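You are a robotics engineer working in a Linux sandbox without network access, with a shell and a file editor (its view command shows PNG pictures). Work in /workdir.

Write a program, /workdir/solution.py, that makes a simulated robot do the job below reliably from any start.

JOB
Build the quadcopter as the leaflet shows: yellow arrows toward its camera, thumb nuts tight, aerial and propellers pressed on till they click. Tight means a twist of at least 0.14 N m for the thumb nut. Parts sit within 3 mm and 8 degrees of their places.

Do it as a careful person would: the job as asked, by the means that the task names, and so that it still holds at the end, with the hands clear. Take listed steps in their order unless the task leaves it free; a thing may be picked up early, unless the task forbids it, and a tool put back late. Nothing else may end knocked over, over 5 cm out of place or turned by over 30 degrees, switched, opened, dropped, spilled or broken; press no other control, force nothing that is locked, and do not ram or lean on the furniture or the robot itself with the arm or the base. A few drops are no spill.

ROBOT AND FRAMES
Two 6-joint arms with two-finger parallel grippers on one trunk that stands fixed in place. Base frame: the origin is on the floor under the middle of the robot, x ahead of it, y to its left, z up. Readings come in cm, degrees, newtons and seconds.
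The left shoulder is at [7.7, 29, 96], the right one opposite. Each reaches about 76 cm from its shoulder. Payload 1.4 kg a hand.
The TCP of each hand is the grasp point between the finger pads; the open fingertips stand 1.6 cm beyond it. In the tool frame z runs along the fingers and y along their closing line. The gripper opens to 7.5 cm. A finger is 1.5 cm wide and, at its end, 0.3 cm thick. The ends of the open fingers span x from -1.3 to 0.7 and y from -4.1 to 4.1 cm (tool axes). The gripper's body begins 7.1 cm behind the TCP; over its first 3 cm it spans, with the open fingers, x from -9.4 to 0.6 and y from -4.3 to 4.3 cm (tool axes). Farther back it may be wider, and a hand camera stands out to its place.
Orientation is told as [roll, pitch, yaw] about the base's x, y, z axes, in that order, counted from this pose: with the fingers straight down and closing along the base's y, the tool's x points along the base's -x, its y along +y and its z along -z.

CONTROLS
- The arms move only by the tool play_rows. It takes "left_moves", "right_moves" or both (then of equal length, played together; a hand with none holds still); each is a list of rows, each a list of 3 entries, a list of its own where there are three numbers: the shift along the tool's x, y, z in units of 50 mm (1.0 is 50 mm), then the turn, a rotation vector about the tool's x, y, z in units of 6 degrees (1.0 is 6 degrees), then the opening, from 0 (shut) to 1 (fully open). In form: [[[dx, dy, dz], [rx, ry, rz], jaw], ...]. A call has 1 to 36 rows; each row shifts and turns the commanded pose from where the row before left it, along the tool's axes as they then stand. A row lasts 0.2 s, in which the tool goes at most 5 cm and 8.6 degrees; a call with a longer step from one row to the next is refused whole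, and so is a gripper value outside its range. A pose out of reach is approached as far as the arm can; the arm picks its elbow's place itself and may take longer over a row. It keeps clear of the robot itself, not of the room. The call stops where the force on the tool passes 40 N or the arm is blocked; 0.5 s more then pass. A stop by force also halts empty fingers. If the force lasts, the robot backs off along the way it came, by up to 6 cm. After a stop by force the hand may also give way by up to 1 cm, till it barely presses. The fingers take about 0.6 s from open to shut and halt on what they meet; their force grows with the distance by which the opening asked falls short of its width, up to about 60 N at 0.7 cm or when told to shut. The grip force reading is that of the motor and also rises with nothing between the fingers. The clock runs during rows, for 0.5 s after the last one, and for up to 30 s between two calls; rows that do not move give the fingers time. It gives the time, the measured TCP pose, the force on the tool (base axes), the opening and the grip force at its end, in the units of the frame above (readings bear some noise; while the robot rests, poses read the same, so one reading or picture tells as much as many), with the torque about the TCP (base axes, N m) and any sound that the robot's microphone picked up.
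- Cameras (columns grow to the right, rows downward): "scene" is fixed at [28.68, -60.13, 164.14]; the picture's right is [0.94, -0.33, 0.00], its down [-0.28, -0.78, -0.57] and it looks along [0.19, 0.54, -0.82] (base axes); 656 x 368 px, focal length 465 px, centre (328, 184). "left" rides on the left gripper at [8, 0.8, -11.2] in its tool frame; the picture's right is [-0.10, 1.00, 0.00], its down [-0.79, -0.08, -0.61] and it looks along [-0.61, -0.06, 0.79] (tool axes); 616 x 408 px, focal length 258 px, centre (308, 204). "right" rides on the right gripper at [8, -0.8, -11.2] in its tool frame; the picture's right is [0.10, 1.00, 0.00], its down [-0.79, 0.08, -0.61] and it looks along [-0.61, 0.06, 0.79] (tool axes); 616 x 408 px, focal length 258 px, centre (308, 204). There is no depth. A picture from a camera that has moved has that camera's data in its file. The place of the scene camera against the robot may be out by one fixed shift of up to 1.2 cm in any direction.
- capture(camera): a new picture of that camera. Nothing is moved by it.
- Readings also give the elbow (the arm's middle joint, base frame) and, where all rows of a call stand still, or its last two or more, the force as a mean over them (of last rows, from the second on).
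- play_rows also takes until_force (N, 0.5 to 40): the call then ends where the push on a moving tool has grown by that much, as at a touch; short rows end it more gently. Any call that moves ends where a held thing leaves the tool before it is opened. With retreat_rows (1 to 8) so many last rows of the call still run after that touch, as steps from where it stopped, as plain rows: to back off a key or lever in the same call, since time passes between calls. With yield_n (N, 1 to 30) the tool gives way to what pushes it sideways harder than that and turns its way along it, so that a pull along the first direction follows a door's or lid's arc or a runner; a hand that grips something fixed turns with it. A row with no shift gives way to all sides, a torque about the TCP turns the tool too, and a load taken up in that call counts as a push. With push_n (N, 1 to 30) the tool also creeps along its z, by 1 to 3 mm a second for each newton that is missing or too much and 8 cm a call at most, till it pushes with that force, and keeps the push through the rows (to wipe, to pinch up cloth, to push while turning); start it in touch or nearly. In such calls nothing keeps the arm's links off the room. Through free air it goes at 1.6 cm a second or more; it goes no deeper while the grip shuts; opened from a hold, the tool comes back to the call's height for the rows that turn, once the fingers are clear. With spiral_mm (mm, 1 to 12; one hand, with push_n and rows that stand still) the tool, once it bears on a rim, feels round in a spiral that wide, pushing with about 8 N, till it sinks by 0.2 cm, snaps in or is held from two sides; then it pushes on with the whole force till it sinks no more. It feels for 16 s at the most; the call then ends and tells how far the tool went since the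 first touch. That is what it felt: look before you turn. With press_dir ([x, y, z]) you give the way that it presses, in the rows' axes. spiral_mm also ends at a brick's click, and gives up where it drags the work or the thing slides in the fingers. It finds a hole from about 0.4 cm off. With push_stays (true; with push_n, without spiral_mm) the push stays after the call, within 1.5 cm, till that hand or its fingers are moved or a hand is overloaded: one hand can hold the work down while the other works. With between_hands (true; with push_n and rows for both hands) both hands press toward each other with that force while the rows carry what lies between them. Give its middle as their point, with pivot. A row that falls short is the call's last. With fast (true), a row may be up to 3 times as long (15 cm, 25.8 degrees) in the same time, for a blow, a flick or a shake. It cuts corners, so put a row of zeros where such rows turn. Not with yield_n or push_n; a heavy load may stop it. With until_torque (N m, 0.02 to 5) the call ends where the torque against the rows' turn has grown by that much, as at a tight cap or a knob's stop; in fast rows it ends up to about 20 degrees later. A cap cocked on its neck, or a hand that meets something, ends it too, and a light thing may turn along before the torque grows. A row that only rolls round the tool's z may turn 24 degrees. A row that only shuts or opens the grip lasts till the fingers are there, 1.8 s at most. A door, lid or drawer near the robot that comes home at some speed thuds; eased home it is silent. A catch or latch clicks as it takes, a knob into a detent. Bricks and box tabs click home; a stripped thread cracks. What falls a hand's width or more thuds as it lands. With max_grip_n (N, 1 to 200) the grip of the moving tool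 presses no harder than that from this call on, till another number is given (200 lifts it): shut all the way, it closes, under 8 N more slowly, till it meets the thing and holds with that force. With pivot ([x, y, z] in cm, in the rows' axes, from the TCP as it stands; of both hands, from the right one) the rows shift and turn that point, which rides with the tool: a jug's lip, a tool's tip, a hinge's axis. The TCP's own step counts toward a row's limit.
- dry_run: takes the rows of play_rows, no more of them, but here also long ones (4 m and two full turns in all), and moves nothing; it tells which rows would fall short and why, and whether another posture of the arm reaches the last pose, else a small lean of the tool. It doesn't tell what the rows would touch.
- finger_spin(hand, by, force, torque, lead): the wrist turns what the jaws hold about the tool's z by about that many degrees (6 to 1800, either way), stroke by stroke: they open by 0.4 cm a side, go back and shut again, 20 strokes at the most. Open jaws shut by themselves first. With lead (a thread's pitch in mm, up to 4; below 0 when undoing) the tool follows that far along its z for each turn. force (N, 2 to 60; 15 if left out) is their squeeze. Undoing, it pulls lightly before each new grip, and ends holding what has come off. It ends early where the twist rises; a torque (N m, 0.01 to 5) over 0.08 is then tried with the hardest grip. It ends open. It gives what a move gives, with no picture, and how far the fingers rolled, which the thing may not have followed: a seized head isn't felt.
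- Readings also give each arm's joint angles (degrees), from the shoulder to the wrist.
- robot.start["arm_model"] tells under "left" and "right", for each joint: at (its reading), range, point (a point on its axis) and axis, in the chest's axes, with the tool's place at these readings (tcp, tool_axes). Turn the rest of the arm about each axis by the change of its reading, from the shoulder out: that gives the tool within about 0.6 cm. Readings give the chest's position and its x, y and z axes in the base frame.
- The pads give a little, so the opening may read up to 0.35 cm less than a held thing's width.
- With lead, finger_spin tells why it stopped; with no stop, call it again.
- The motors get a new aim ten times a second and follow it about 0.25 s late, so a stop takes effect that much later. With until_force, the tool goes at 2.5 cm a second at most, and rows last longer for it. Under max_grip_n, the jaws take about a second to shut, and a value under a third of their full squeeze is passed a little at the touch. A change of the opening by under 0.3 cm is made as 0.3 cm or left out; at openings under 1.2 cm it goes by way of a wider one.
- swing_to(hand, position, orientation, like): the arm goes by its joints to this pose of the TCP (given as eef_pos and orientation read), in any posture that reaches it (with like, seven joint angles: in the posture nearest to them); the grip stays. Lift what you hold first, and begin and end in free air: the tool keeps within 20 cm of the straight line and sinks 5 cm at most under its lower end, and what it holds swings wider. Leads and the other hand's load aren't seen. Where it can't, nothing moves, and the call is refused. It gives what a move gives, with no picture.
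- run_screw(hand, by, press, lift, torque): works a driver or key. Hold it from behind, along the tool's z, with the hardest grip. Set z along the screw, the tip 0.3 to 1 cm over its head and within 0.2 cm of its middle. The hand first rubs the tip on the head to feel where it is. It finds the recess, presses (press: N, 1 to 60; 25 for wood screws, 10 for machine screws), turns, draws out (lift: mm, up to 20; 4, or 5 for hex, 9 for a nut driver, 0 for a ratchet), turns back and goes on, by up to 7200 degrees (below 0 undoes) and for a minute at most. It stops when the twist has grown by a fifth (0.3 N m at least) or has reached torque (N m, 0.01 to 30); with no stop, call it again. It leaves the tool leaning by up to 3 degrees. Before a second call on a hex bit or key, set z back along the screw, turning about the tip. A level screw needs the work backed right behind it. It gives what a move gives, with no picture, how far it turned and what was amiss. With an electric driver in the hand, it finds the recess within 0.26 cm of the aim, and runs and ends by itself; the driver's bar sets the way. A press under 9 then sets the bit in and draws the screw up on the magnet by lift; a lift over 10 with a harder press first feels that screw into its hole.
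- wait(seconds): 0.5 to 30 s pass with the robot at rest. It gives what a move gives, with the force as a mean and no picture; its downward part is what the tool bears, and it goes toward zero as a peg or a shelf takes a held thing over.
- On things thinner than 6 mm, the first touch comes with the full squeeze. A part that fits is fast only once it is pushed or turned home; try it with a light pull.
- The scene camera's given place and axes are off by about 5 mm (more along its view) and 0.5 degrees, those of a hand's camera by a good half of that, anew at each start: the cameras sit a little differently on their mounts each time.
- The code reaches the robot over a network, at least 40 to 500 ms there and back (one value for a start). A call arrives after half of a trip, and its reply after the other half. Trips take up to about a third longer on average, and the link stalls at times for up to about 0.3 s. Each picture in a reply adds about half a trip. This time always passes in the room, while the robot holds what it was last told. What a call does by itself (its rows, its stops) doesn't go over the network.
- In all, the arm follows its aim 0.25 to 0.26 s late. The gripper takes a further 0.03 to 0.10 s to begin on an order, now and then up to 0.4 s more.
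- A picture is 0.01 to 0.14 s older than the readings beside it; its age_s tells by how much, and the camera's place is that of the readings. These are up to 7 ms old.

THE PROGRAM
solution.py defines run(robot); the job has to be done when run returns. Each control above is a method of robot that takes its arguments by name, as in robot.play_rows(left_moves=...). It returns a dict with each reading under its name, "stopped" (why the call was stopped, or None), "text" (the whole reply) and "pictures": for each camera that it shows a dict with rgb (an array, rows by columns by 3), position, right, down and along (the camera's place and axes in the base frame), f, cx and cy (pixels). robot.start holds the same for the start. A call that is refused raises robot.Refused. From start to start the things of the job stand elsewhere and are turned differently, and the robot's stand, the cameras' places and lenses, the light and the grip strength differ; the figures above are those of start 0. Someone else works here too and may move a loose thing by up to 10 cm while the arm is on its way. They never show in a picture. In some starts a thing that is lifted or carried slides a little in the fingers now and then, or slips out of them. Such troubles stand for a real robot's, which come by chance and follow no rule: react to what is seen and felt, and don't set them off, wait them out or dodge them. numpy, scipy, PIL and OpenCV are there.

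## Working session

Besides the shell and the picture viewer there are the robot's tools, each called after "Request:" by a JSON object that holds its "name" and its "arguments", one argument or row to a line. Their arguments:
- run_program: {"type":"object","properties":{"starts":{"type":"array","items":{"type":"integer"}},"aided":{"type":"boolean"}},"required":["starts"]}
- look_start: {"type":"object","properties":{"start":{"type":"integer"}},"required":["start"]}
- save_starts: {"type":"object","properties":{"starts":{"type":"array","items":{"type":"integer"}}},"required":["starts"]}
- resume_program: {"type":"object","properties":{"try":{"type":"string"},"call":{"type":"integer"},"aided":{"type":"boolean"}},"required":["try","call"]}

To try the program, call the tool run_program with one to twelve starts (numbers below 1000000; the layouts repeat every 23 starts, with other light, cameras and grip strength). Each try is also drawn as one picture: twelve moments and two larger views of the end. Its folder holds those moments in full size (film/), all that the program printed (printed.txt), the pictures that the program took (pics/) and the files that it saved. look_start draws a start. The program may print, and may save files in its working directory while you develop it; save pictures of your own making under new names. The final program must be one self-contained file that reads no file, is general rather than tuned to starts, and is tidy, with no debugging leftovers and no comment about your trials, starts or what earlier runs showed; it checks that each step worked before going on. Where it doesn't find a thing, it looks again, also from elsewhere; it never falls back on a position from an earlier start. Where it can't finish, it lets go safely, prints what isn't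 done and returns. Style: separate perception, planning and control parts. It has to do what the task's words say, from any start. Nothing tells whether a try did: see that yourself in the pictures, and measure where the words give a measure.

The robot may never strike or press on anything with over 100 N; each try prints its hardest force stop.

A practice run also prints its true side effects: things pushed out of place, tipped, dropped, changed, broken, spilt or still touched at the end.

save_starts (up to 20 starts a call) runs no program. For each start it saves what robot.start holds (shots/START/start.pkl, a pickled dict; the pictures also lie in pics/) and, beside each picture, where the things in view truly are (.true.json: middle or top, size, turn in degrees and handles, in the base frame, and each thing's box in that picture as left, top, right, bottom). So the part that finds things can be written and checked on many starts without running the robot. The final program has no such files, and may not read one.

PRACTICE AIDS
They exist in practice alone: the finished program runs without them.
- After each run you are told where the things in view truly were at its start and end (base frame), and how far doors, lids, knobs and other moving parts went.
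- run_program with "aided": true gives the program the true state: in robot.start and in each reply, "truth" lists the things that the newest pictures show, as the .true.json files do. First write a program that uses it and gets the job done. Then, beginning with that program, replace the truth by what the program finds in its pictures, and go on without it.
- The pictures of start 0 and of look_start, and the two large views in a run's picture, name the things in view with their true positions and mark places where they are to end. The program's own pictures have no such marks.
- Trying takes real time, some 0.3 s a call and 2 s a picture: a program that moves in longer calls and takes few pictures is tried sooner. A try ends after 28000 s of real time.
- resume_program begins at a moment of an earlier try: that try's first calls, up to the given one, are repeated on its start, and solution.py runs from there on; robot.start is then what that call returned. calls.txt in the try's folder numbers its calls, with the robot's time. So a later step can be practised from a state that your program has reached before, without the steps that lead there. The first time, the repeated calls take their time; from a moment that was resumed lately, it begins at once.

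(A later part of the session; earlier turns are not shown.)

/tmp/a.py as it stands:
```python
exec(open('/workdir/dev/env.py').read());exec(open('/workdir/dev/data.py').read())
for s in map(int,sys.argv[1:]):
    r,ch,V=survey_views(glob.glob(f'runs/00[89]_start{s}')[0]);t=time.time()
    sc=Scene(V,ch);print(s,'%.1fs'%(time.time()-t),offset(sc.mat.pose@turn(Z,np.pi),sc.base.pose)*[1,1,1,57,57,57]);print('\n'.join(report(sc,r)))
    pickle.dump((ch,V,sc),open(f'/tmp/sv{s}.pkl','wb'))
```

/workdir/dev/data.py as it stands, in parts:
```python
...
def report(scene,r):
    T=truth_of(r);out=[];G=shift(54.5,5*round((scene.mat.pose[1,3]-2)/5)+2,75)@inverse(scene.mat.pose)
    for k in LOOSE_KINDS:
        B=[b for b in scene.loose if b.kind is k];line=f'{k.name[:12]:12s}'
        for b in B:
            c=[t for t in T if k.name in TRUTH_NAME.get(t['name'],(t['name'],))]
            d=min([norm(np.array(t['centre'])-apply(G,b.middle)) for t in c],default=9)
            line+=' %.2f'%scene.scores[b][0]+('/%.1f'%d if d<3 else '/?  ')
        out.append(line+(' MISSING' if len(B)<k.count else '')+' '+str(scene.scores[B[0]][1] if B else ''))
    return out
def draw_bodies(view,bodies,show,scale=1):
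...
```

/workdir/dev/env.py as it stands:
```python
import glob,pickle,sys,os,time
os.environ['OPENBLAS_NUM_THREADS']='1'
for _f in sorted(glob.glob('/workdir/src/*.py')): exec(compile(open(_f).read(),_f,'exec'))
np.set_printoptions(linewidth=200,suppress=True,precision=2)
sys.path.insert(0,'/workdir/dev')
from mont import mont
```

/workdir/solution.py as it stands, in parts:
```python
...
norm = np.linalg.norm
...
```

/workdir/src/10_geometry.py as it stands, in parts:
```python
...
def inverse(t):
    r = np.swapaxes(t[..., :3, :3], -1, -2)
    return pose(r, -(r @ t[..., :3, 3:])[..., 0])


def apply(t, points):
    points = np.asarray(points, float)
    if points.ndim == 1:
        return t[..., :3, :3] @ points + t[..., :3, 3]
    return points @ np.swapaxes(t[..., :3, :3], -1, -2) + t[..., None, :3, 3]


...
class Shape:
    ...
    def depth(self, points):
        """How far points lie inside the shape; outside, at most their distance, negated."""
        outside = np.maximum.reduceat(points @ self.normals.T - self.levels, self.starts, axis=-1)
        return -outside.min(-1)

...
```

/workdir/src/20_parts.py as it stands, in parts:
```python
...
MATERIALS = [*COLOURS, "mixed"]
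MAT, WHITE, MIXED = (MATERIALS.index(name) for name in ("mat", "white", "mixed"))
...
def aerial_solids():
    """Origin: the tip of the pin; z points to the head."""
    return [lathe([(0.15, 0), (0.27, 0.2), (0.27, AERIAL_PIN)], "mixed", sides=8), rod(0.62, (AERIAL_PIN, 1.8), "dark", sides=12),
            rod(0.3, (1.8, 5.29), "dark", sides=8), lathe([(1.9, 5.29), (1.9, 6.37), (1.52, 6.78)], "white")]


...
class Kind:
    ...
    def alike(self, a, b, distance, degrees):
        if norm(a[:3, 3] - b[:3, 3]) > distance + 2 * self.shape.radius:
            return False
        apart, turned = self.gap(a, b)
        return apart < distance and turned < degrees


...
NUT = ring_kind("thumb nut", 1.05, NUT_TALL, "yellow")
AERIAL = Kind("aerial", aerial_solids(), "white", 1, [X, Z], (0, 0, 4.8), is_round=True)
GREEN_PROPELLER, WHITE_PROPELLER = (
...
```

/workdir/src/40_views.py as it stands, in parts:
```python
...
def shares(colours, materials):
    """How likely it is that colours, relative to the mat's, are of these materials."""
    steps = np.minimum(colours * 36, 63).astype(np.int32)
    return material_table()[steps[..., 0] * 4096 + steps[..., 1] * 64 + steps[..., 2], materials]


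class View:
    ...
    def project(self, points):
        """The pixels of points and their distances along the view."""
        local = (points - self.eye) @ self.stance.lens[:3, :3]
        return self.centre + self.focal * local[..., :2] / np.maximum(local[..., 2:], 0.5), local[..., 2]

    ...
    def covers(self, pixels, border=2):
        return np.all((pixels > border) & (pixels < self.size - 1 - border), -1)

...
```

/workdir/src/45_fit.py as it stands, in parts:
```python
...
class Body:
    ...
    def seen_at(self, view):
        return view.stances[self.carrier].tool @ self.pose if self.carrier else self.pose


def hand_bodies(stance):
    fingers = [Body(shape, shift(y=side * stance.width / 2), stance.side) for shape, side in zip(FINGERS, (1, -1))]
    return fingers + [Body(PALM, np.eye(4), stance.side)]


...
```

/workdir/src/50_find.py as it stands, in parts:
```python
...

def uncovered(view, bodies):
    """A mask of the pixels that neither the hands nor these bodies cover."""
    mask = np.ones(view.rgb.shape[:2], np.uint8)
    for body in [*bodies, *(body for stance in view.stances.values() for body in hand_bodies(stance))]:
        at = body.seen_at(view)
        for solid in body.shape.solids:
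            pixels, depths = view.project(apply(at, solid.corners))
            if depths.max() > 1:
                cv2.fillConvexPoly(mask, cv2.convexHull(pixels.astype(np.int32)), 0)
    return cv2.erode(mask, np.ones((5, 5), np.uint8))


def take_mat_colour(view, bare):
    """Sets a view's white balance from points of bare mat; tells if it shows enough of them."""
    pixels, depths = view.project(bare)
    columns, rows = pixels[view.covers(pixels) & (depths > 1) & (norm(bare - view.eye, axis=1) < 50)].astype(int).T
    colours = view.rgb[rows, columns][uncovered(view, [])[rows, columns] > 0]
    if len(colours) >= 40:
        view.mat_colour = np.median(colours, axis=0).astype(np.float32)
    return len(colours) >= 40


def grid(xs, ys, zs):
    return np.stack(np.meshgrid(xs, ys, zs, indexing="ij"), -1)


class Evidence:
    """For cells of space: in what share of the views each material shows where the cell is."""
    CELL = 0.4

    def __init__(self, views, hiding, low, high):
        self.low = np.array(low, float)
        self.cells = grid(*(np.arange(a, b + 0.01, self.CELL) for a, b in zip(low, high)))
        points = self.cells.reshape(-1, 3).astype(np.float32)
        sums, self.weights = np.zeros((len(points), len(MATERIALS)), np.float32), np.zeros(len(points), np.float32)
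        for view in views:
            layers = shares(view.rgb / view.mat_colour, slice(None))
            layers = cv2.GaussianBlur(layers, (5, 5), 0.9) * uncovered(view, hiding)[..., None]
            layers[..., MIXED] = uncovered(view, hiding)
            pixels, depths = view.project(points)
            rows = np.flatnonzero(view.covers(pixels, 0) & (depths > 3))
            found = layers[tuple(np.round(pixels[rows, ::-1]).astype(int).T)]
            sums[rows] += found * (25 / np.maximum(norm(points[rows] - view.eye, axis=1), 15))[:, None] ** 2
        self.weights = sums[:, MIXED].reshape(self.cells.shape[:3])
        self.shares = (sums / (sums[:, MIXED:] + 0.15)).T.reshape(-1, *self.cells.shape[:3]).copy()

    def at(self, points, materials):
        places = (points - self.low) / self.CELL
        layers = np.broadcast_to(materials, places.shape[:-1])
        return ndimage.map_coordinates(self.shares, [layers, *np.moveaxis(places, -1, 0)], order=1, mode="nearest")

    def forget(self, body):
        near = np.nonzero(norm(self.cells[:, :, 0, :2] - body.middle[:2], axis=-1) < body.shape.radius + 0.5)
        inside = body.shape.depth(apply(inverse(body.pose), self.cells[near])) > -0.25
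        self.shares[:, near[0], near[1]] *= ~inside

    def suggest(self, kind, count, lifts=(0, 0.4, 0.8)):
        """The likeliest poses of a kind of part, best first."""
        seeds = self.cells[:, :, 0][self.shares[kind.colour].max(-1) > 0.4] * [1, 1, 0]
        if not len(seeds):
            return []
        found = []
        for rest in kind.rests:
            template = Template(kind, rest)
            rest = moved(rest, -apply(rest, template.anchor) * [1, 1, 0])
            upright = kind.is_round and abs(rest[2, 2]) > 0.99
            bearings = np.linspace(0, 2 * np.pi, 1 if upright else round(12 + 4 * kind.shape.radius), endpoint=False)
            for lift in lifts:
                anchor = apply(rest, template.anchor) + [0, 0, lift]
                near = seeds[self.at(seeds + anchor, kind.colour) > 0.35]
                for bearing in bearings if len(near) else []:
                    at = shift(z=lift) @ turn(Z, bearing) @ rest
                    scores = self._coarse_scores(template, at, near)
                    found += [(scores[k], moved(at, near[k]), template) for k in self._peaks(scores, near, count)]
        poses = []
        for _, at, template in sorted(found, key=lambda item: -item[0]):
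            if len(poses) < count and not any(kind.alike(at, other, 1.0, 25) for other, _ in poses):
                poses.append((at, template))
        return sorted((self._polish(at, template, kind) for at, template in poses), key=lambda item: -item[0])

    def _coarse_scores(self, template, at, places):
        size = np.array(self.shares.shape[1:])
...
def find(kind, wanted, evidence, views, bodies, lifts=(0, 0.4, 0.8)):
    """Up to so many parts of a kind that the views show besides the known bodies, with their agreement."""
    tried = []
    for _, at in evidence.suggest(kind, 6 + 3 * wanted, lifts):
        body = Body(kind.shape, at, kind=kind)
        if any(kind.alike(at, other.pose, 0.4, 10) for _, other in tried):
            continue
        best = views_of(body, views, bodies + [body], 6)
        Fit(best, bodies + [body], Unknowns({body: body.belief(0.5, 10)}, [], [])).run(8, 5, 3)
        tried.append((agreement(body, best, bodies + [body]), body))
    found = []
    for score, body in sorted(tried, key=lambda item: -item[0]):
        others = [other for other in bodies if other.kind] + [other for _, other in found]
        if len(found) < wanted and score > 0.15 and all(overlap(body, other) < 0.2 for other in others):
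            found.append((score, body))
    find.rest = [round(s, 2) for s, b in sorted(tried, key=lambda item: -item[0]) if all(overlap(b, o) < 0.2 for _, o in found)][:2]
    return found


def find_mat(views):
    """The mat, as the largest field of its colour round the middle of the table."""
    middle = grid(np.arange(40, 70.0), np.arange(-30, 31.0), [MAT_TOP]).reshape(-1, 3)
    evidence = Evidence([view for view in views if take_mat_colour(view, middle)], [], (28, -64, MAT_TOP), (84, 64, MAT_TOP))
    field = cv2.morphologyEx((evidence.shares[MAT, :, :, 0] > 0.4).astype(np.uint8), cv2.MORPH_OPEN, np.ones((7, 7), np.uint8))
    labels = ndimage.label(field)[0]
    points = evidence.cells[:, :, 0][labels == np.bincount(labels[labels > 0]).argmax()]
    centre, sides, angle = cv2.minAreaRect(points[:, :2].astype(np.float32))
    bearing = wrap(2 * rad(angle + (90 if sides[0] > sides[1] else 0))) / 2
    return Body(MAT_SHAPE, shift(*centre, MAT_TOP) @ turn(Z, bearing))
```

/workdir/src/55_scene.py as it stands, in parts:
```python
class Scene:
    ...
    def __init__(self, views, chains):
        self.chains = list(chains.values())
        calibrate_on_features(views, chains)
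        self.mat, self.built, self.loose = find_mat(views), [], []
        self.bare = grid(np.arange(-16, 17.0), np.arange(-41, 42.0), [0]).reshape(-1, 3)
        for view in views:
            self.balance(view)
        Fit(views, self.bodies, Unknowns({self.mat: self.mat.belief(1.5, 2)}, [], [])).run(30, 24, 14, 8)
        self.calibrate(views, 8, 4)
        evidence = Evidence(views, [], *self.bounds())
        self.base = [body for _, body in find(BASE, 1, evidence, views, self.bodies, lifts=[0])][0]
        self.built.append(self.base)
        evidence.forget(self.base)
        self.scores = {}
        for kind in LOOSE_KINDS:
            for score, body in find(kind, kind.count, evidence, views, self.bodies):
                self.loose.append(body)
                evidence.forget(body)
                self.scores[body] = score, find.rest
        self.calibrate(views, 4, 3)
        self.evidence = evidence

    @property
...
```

View /tmp/m.png

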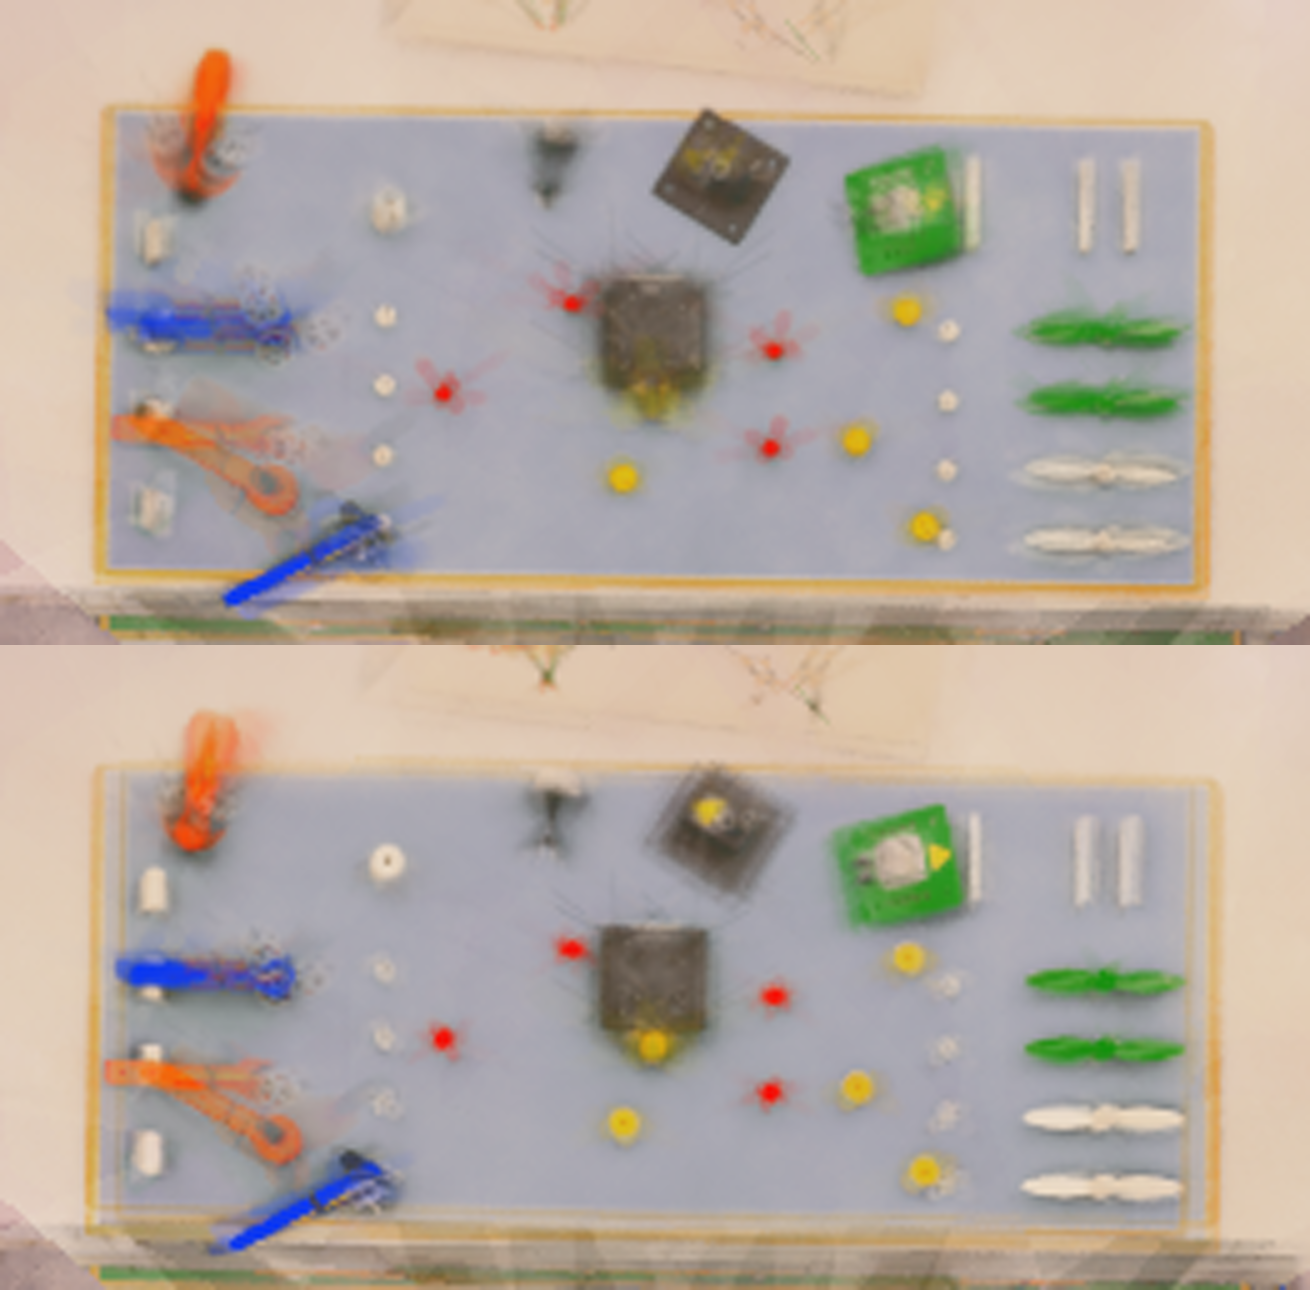

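```bash
cd /workdir; python3 - <<'E'
s=open('src/50_find.py').read()
a=s.index("def uncovered(");b=s.index("def take_mat_colour")
s=s[:a]+'''def silhouette(view, solids, at, margin=2):
    """A mask of the pixels that these solids cover, and a margin round them."""
    mask = np.zeros(view.rgb.shape[:2], np.uint8)
    for solid in solids:
        pixels, depths = view.project(apply(at, solid.corners))
        if depths.max() > 1:
            cv2.fillConvexPoly(mask, cv2.convexHull(np.round(pixels).astype(np.int32)), 1)
    return cv2.dilate(mask, np.ones((2 * margin + 1,) * 2, np.uint8)) > 0


def clear_of_hands(view):
    hands = [body for stance in view.stances.values() for body in hand_bodies(stance)]
    return ~np.any([silhouette(view, body.shape.solids, body.seen_at(view)) for body in hands], axis=0)


'''+s[b:]
s=s.replace("[uncovered(view, [])[rows, columns] > 0]","[clear_of_hands(view)[rows, columns]]")
a=s.index("class Evidence:");b=s.index("    def suggest(")
s=s[:a]+'''class Evidence:
    """For cells of space: in what share of the views each material shows where the cell is.

    The layer of the mixed material holds how much the views count.
    """
    CELL = 0.4

    def __init__(self, views, low, high):
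        self.low = np.array(low, float)
        self.cells = grid(*(np.arange(a, b + 0.01, self.CELL) for a, b in zip(low, high)))
        points = self.cells.reshape(-1, 3)
        self.sums, self.sources = np.zeros((len(points), len(MATERIALS)), np.float32), []
        for view in views:
            layers = cv2.GaussianBlur(shares(view.rgb / view.mat_colour, slice(None)), (5, 5), 0.9)
            layers[..., MIXED] = 1
            layers = (layers * 255 * clear_of_hands(view)[..., None]).astype(np.uint8).reshape(-1, len(MATERIALS))
            pixels, depths = view.project(points)
            rows = np.flatnonzero(view.covers(pixels, 0) & (depths > 3)).astype(np.int32)
            pixels = np.round(pixels[rows]).astype(np.int32) @ np.array([1, view.size[0]], np.int32)
            weights = ((25 / np.maximum(norm(points[rows] - view.eye, axis=1), 15)) ** 2 / 255).astype(np.float32)[:, None]
            self.sums[rows] += layers[pixels] * weights
            self.sources.append((view, layers, rows, pixels, weights))
        self._share_out()

    def _share_out(self):
        self.shares = (self.sums / (self.sums[:, MIXED:] + 0.15)).T.reshape(-1, *self.cells.shape[:3]).copy()

    def at(self, points, materials):
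        places = (points - self.low) / self.CELL
        layers = np.broadcast_to(materials, places.shape[:-1])
        return ndimage.map_coordinates(self.shares, [layers, *np.moveaxis(places, -1, 0)], order=1, mode="nearest")

    def explain(self, body):
        """Takes out of the evidence what a known body accounts for."""
        own = np.isin(np.arange(len(MATERIALS)), [*body.shape.materials, WHITE, MATERIALS.index("dark")])
        for view, layers, rows, pixels, weights in self.sources:
            covered = silhouette(view, body.shape.solids, body.seen_at(view), 1).ravel()
            hit = np.flatnonzero(covered[pixels])
            self.sums[rows[hit]] -= layers[pixels[hit]] * weights[hit]
            left = layers[covered] * ~own
            left[:, MIXED] = left.sum(1)
            layers[covered] = left
            self.sums[rows[hit]] += layers[pixels[hit]] * weights[hit]
        near = np.flatnonzero(norm(self.cells.reshape(-1, 3) - body.middle, axis=1) < body.shape.radius)
        self.sums[near[body.shape.depth(apply(inverse(body.pose), self.cells.reshape(-1, 3)[near])) > -0.15], :MIXED] = 0
        self._share_out()

'''+s[b:]
s=s.replace("take_mat_colour(view, middle)], [], (28","take_mat_colour(view, middle)], (28")
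s=s.replace('''            if len(poses) < count and not any(kind.alike(at, other, 1.0, 25) for other, _ in poses):
                poses.append((at, template))''','''            if len(poses) == count:
                break
            crowd = [other for other, _ in poses if kind.alike(at, other, 0.7 * kind.shape.radius, 181)]
            if len(crowd) < 1 + kind.shape.radius / 2 and not any(kind.alike(at, other, 1.0, 25) for other in crowd):
                poses.append((at, template))''')
s=s.replace("def suggest(self, kind, count, lifts=(0, 0.4, 0.8)):","def suggest(self, kind, count, lifts):").replace("seeds = self.cells[:, :, 0][self.shares[kind.colour].max(-1) > 0.4] * [1, 1, 0]","seeds = self.cells[:, :, 0][self.shares[kind.colour].max(-1) > 0.3] * [1, 1, 0]\n        seeds = seeds[seeds[:, 0] > self.low[0] + 2.5]").replace("kind.colour) > 0.35]","kind.colour) > 0.25]")
s=s.replace("suggest(kind, 6 + 3 * wanted, lifts)","suggest(kind, 8 + 3 * wanted, lifts)")
open('src/50_find.py','w').write(s)
s=open('src/55_scene.py').read()
s=s.replace("Evidence(views, [], *","Evidence(views, *").replace("evidence.forget","evidence.explain").replace("        self.evidence = evidence\n","")
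open('src/55_scene.py','w').write(s)
s=open('src/20_parts.py').read()
s=s.replace('aerial_solids(), "white", 1, [X, Z]','aerial_solids(), "dark", 1, [X, Z]')
open('src/20_parts.py','w').write(s)
s=open('dev/data.py').read()
s=s.replace("""        out.append(line+(' MISSING' if len(B)<k.count else '')+' '+str(scene.scores[B[0]][1] if B else ''))
    return out""","""        out.append(line+(' MISSING' if len(B)<k.count else '')+' '+str(scene.scores[B[0]][1][:1] if B else ''))
    return [' | '.join(out)]""").replace("k.name[:12]:12s","k.name[:4]")
open('dev/data.py','w').write(s)
E
(python3 /tmp/a.py 0 1 2 3 4 5 > /tmp/o1 2>&1 & python3 /tmp/a.py 6 7 8 9 10 11 > /tmp/o2 2>&1; wait); cat /tmp/o1 /tmp/o2
```

```text
0 18.1s [-0.98  0.02  1.69  0.06  0.06 -0.04]
powe 0.44/0.2 [] | oran 0.34/0.1 0.32/0.1 [0.06] | blue 0.50/0.1 0.49/0.1 [0.08] | cont 0.37/0.1 [0.04] | gree 0.46/0.2 0.40/?   [] | thum 0.40/0.1 0.39/0.1 0.34/0.1 0.34/0.1 [] | spac 0.42/0.1 0.36/0.1 0.33/0.1 0.33/0.1 [0.07] | aeri 0.42/0.1 [0.05] | whit 0.34/0.1 0.34/0.1 [0.09]
1 16.4s [-0.97  0.05  1.68 -0.16  0.07 -0.05]
powe 0.40/0.2 [] | oran 0.30/0.1 0.26/0.1 [] | blue 0.46/0.1 0.44/0.1 [] | cont 0.15/0.2 [0.07] | gree 0.46/0.2 0.46/?   [0.07] | thum 0.39/0.1 0.39/0.1 0.37/0.1 0.36/0.1 [] | spac 0.38/0.1 0.37/0.1 0.35/0.1 0.34/0.1 [0.07] | aeri 0.40/0.2 [0.07] | whit 0.48/0.1 0.37/0.1 [0.1]
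Traceback (most recent call last):
  File "/tmp/a.py", line 4, in <module>
    sc=Scene(V,ch);print(s,'%.1fs'%(time.time()-t),offset(sc.mat.pose@turn(Z,np.pi),sc.base.pose)*[1,1,1,57,57,57]);print('\n'.join(report(sc,r)))
  File "/workdir/src/55_scene.py", line 16, in __init__
    self.base = [body for _, body in find(BASE, 1, evidence, views, self.bodies, lifts=[0])][0]
                ~~~~~~~~~~~~~~~~~~~~~~~~~~~~~~~~~~~~~~~~~~~~~~~~~~~~~~~~~~~~~~~~~~~~~~~~~~~~^^^
IndexError: list index out of range
6 16.8s [-0.97  0.02  1.68 -0.08  0.12  0.  ]
powe 0.38/0.1 [] | oran 0.30/0.2 0.24/0.2 [0.06] | blue 0.49/0.2 0.47/0.2 [] | cont 0.19/0.1 [0.05] | gree 0.45/?   0.45/?   [0.16] | thum 0.37/0.1 0.36/0.1 0.36/0.1 0.35/0.1 [] | spac 0.44/0.1 0.37/0.0 0.37/0.1 0.36/0.0 [0.13] | aeri MISSING  | whit MISSING 
7 16.4s [-0.96  0.03  1.67  0.01  0.14  0.01]
powe 0.42/0.1 [] | oran 0.33/0.1 0.27/0.2 [0.06] | blue 0.48/0.2 0.44/0.1 [] | cont MISSING  | gree 0.48/0.1 0.46/?   [] | thum 0.44/0.1 0.38/0.1 0.37/0.1 0.35/0.1 [0.08] | spac 0.35/0.1 0.35/0.1 0.33/0.1 0.32/0.1 [0.11] | aeri MISSING  | whit 0.40/0.2 0.36/?   [0.08]
8 16.6s [-0.97  0.04  1.69  0.05 -0.04 -0.05]
powe 0.39/0.2 [0.02] | oran 0.28/0.1 0.25/0.1 [0.05] | blue 0.43/0.1 0.39/0.1 [0.07] | cont 0.28/0.1 [0.06] | gree 0.43/?   0.40/?   [0.11] | thum 0.35/0.1 0.34/0.1 0.34/0.1 0.32/0.1 [0.01] | spac 0.34/0.1 0.33/0.1 0.33/0.1 0.32/0.1 [0.07] | aeri 0.39/0.1 [0.04] | whit 0.49/0.1 0.36/?   [0.14]
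9 14.9s [-0.98  0.06  1.69 -0.08  0.04 -0.01]
powe 0.44/0.2 [0.14] | oran 0.30/0.0 0.26/0.1 [0.06] | blue 0.47/0.1 0.44/0.1 [] | cont 0.38/0.1 [0.05] | gree 0.56/?   0.52/?   [] | thum 0.40/0.1 0.34/0.1 0.34/0.1 0.30/0.1 [] | spac 0.36/0.1 0.36/0.1 0.32/0.1 0.31/0.1 [0.08] | aeri 0.30/0.1 [0.04] | whit 0.48/?   MISSING [0.07]
10 15.0s [-0.95  0.02  1.66 -0.14  0.08  0.  ]
powe 0.38/0.1 [] | oran 0.28/0.2 0.28/0.1 [0.06] | blue 0.41/0.1 0.40/0.1 [0.09] | cont MISSING  | gree 0.44/?   0.40/?   [] | thum 0.38/0.1 0.37/0.1 0.37/0.1 0.32/0.1 [0.07] | spac 0.36/0.1 0.36/0.1 0.34/0.1 0.32/0.1 [0.11] | aeri MISSING  | whit 0.31/?   0.15/?   [0.06]
11 17.9s [-0.97  0.04  1.71 -0.13  0.02 -0.05]
powe 0.34/0.2 [] | oran 0.20/0.1 0.20/0.2 [0.03] | blue 0.41/0.1 0.39/0.2 [0.05] | cont 0.35/0.1 [0.07] | gree 0.45/?   0.41/?   [] | thum 0.28/0.1 0.28/0.1 0.28/0.1 0.27/0.1 [] | spac 0.30/0.1 0.30/0.1 0.27/0.1 0.24/0.1 [0.04] | aeri MISSING  | whit 0.49/?   0.48/0.1 [0.1]
```

```bash
cd /workdir && ls -la . src dev && wc -l src/*.py dev/*.py && cat build.sh
```

```text
.:
total 88
drwxr-xr-x  8 agent agent  4096 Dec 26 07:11 .
drwxr-xr-x 22 root  root   4096 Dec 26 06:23 ..
-rwxr-xr-x  1 agent agent   105 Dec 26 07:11 build.sh
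drwxr-xr-x  2 agent agent  4096 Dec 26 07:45 dev
drwxr-xr-x  2 agent agent  4096 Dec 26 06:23 pics
drwxr-xr-x 26 agent agent  4096 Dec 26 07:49 runs
drwxr-xr-x 25 agent agent  4096 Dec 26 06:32 shots
-rw-r--r--  1 agent agent 46095 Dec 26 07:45 solution.py
drwxr-xr-x  2 agent agent  4096 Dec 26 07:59 src
drwxr-xr-x  3 agent agent  4096 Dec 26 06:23 start0

dev:
total 72
drwxr-xr-x 2 agent agent  4096 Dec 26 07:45 .
drwxr-xr-x 8 agent agent  4096 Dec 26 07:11 ..
-rw-r--r-- 1 agent agent   127 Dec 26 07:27 all.py
-rw-r--r-- 1 agent agent  6197 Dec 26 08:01 data.py
-rw-r--r-- 1 agent agent   278 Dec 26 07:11 env.py
-rw-r--r-- 1 agent agent  1451 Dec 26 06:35 kin.py
-rw-r--r-- 1 agent agent   943 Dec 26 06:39 mont.py
-rw-r--r-- 1 agent agent  3229 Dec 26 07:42 params.pkl
-rw-r--r-- 1 agent agent   805 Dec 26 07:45 rec.py
-rw-r--r-- 1 agent agent  4487 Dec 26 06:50 sfm.py
-rw-r--r-- 1 agent agent 12043 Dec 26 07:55 shapes.py
-rw-r--r-- 1 agent agent  4025 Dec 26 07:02 x1.py
-rw-r--r-- 1 agent agent   665 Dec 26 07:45 x_survey.py
-rw-r--r-- 1 agent agent  2404 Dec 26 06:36 xlib.py

src:
total 92
drwxr-xr-x 2 agent agent  4096 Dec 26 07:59 .
drwxr-xr-x 8 agent agent  4096 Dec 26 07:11 ..
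-rw-r--r-- 1 agent agent  8755 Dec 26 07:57 10_geometry.py
-rw-r--r-- 1 agent agent  9063 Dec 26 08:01 20_parts.py
-rw-r--r-- 1 agent agent  6808 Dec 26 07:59 30_kinematics.py
-rw-r--r-- 1 agent agent 10057 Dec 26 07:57 40_views.py
-rw-r--r-- 1 agent agent  9178 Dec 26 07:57 45_fit.py
-rw-r--r-- 1 agent agent 13008 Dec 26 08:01 50_find.py
-rw-r--r-- 1 agent agent  2024 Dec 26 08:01 55_scene.py
-rw-r--r-- 1 agent agent  1932 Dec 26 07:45 60_plan.py
-rw-r--r-- 1 agent agent  2662 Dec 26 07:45 70_control.py
  214 src/10_geometry.py
  168 src/20_parts.py
  145 src/30_kinematics.py
  195 src/40_views.py
  167 src/45_fit.py
  246 src/50_find.py
   43 src/55_scene.py
   37 src/60_plan.py
   60 src/70_control.py
    1 dev/all.py
  108 dev/data.py
    6 dev/env.py
   27 dev/kin.py
   17 dev/mont.py
   22 dev/rec.py
   73 dev/sfm.py
  162 dev/shapes.py
   62 dev/x1.py
   17 dev/x_survey.py
   43 dev/xlib.py
 1813 total
#!/bin/bash
# usage: build.sh [extra files]  -> solution.py
cd /workdir; cat src/*.py "$@" > solution.py
```

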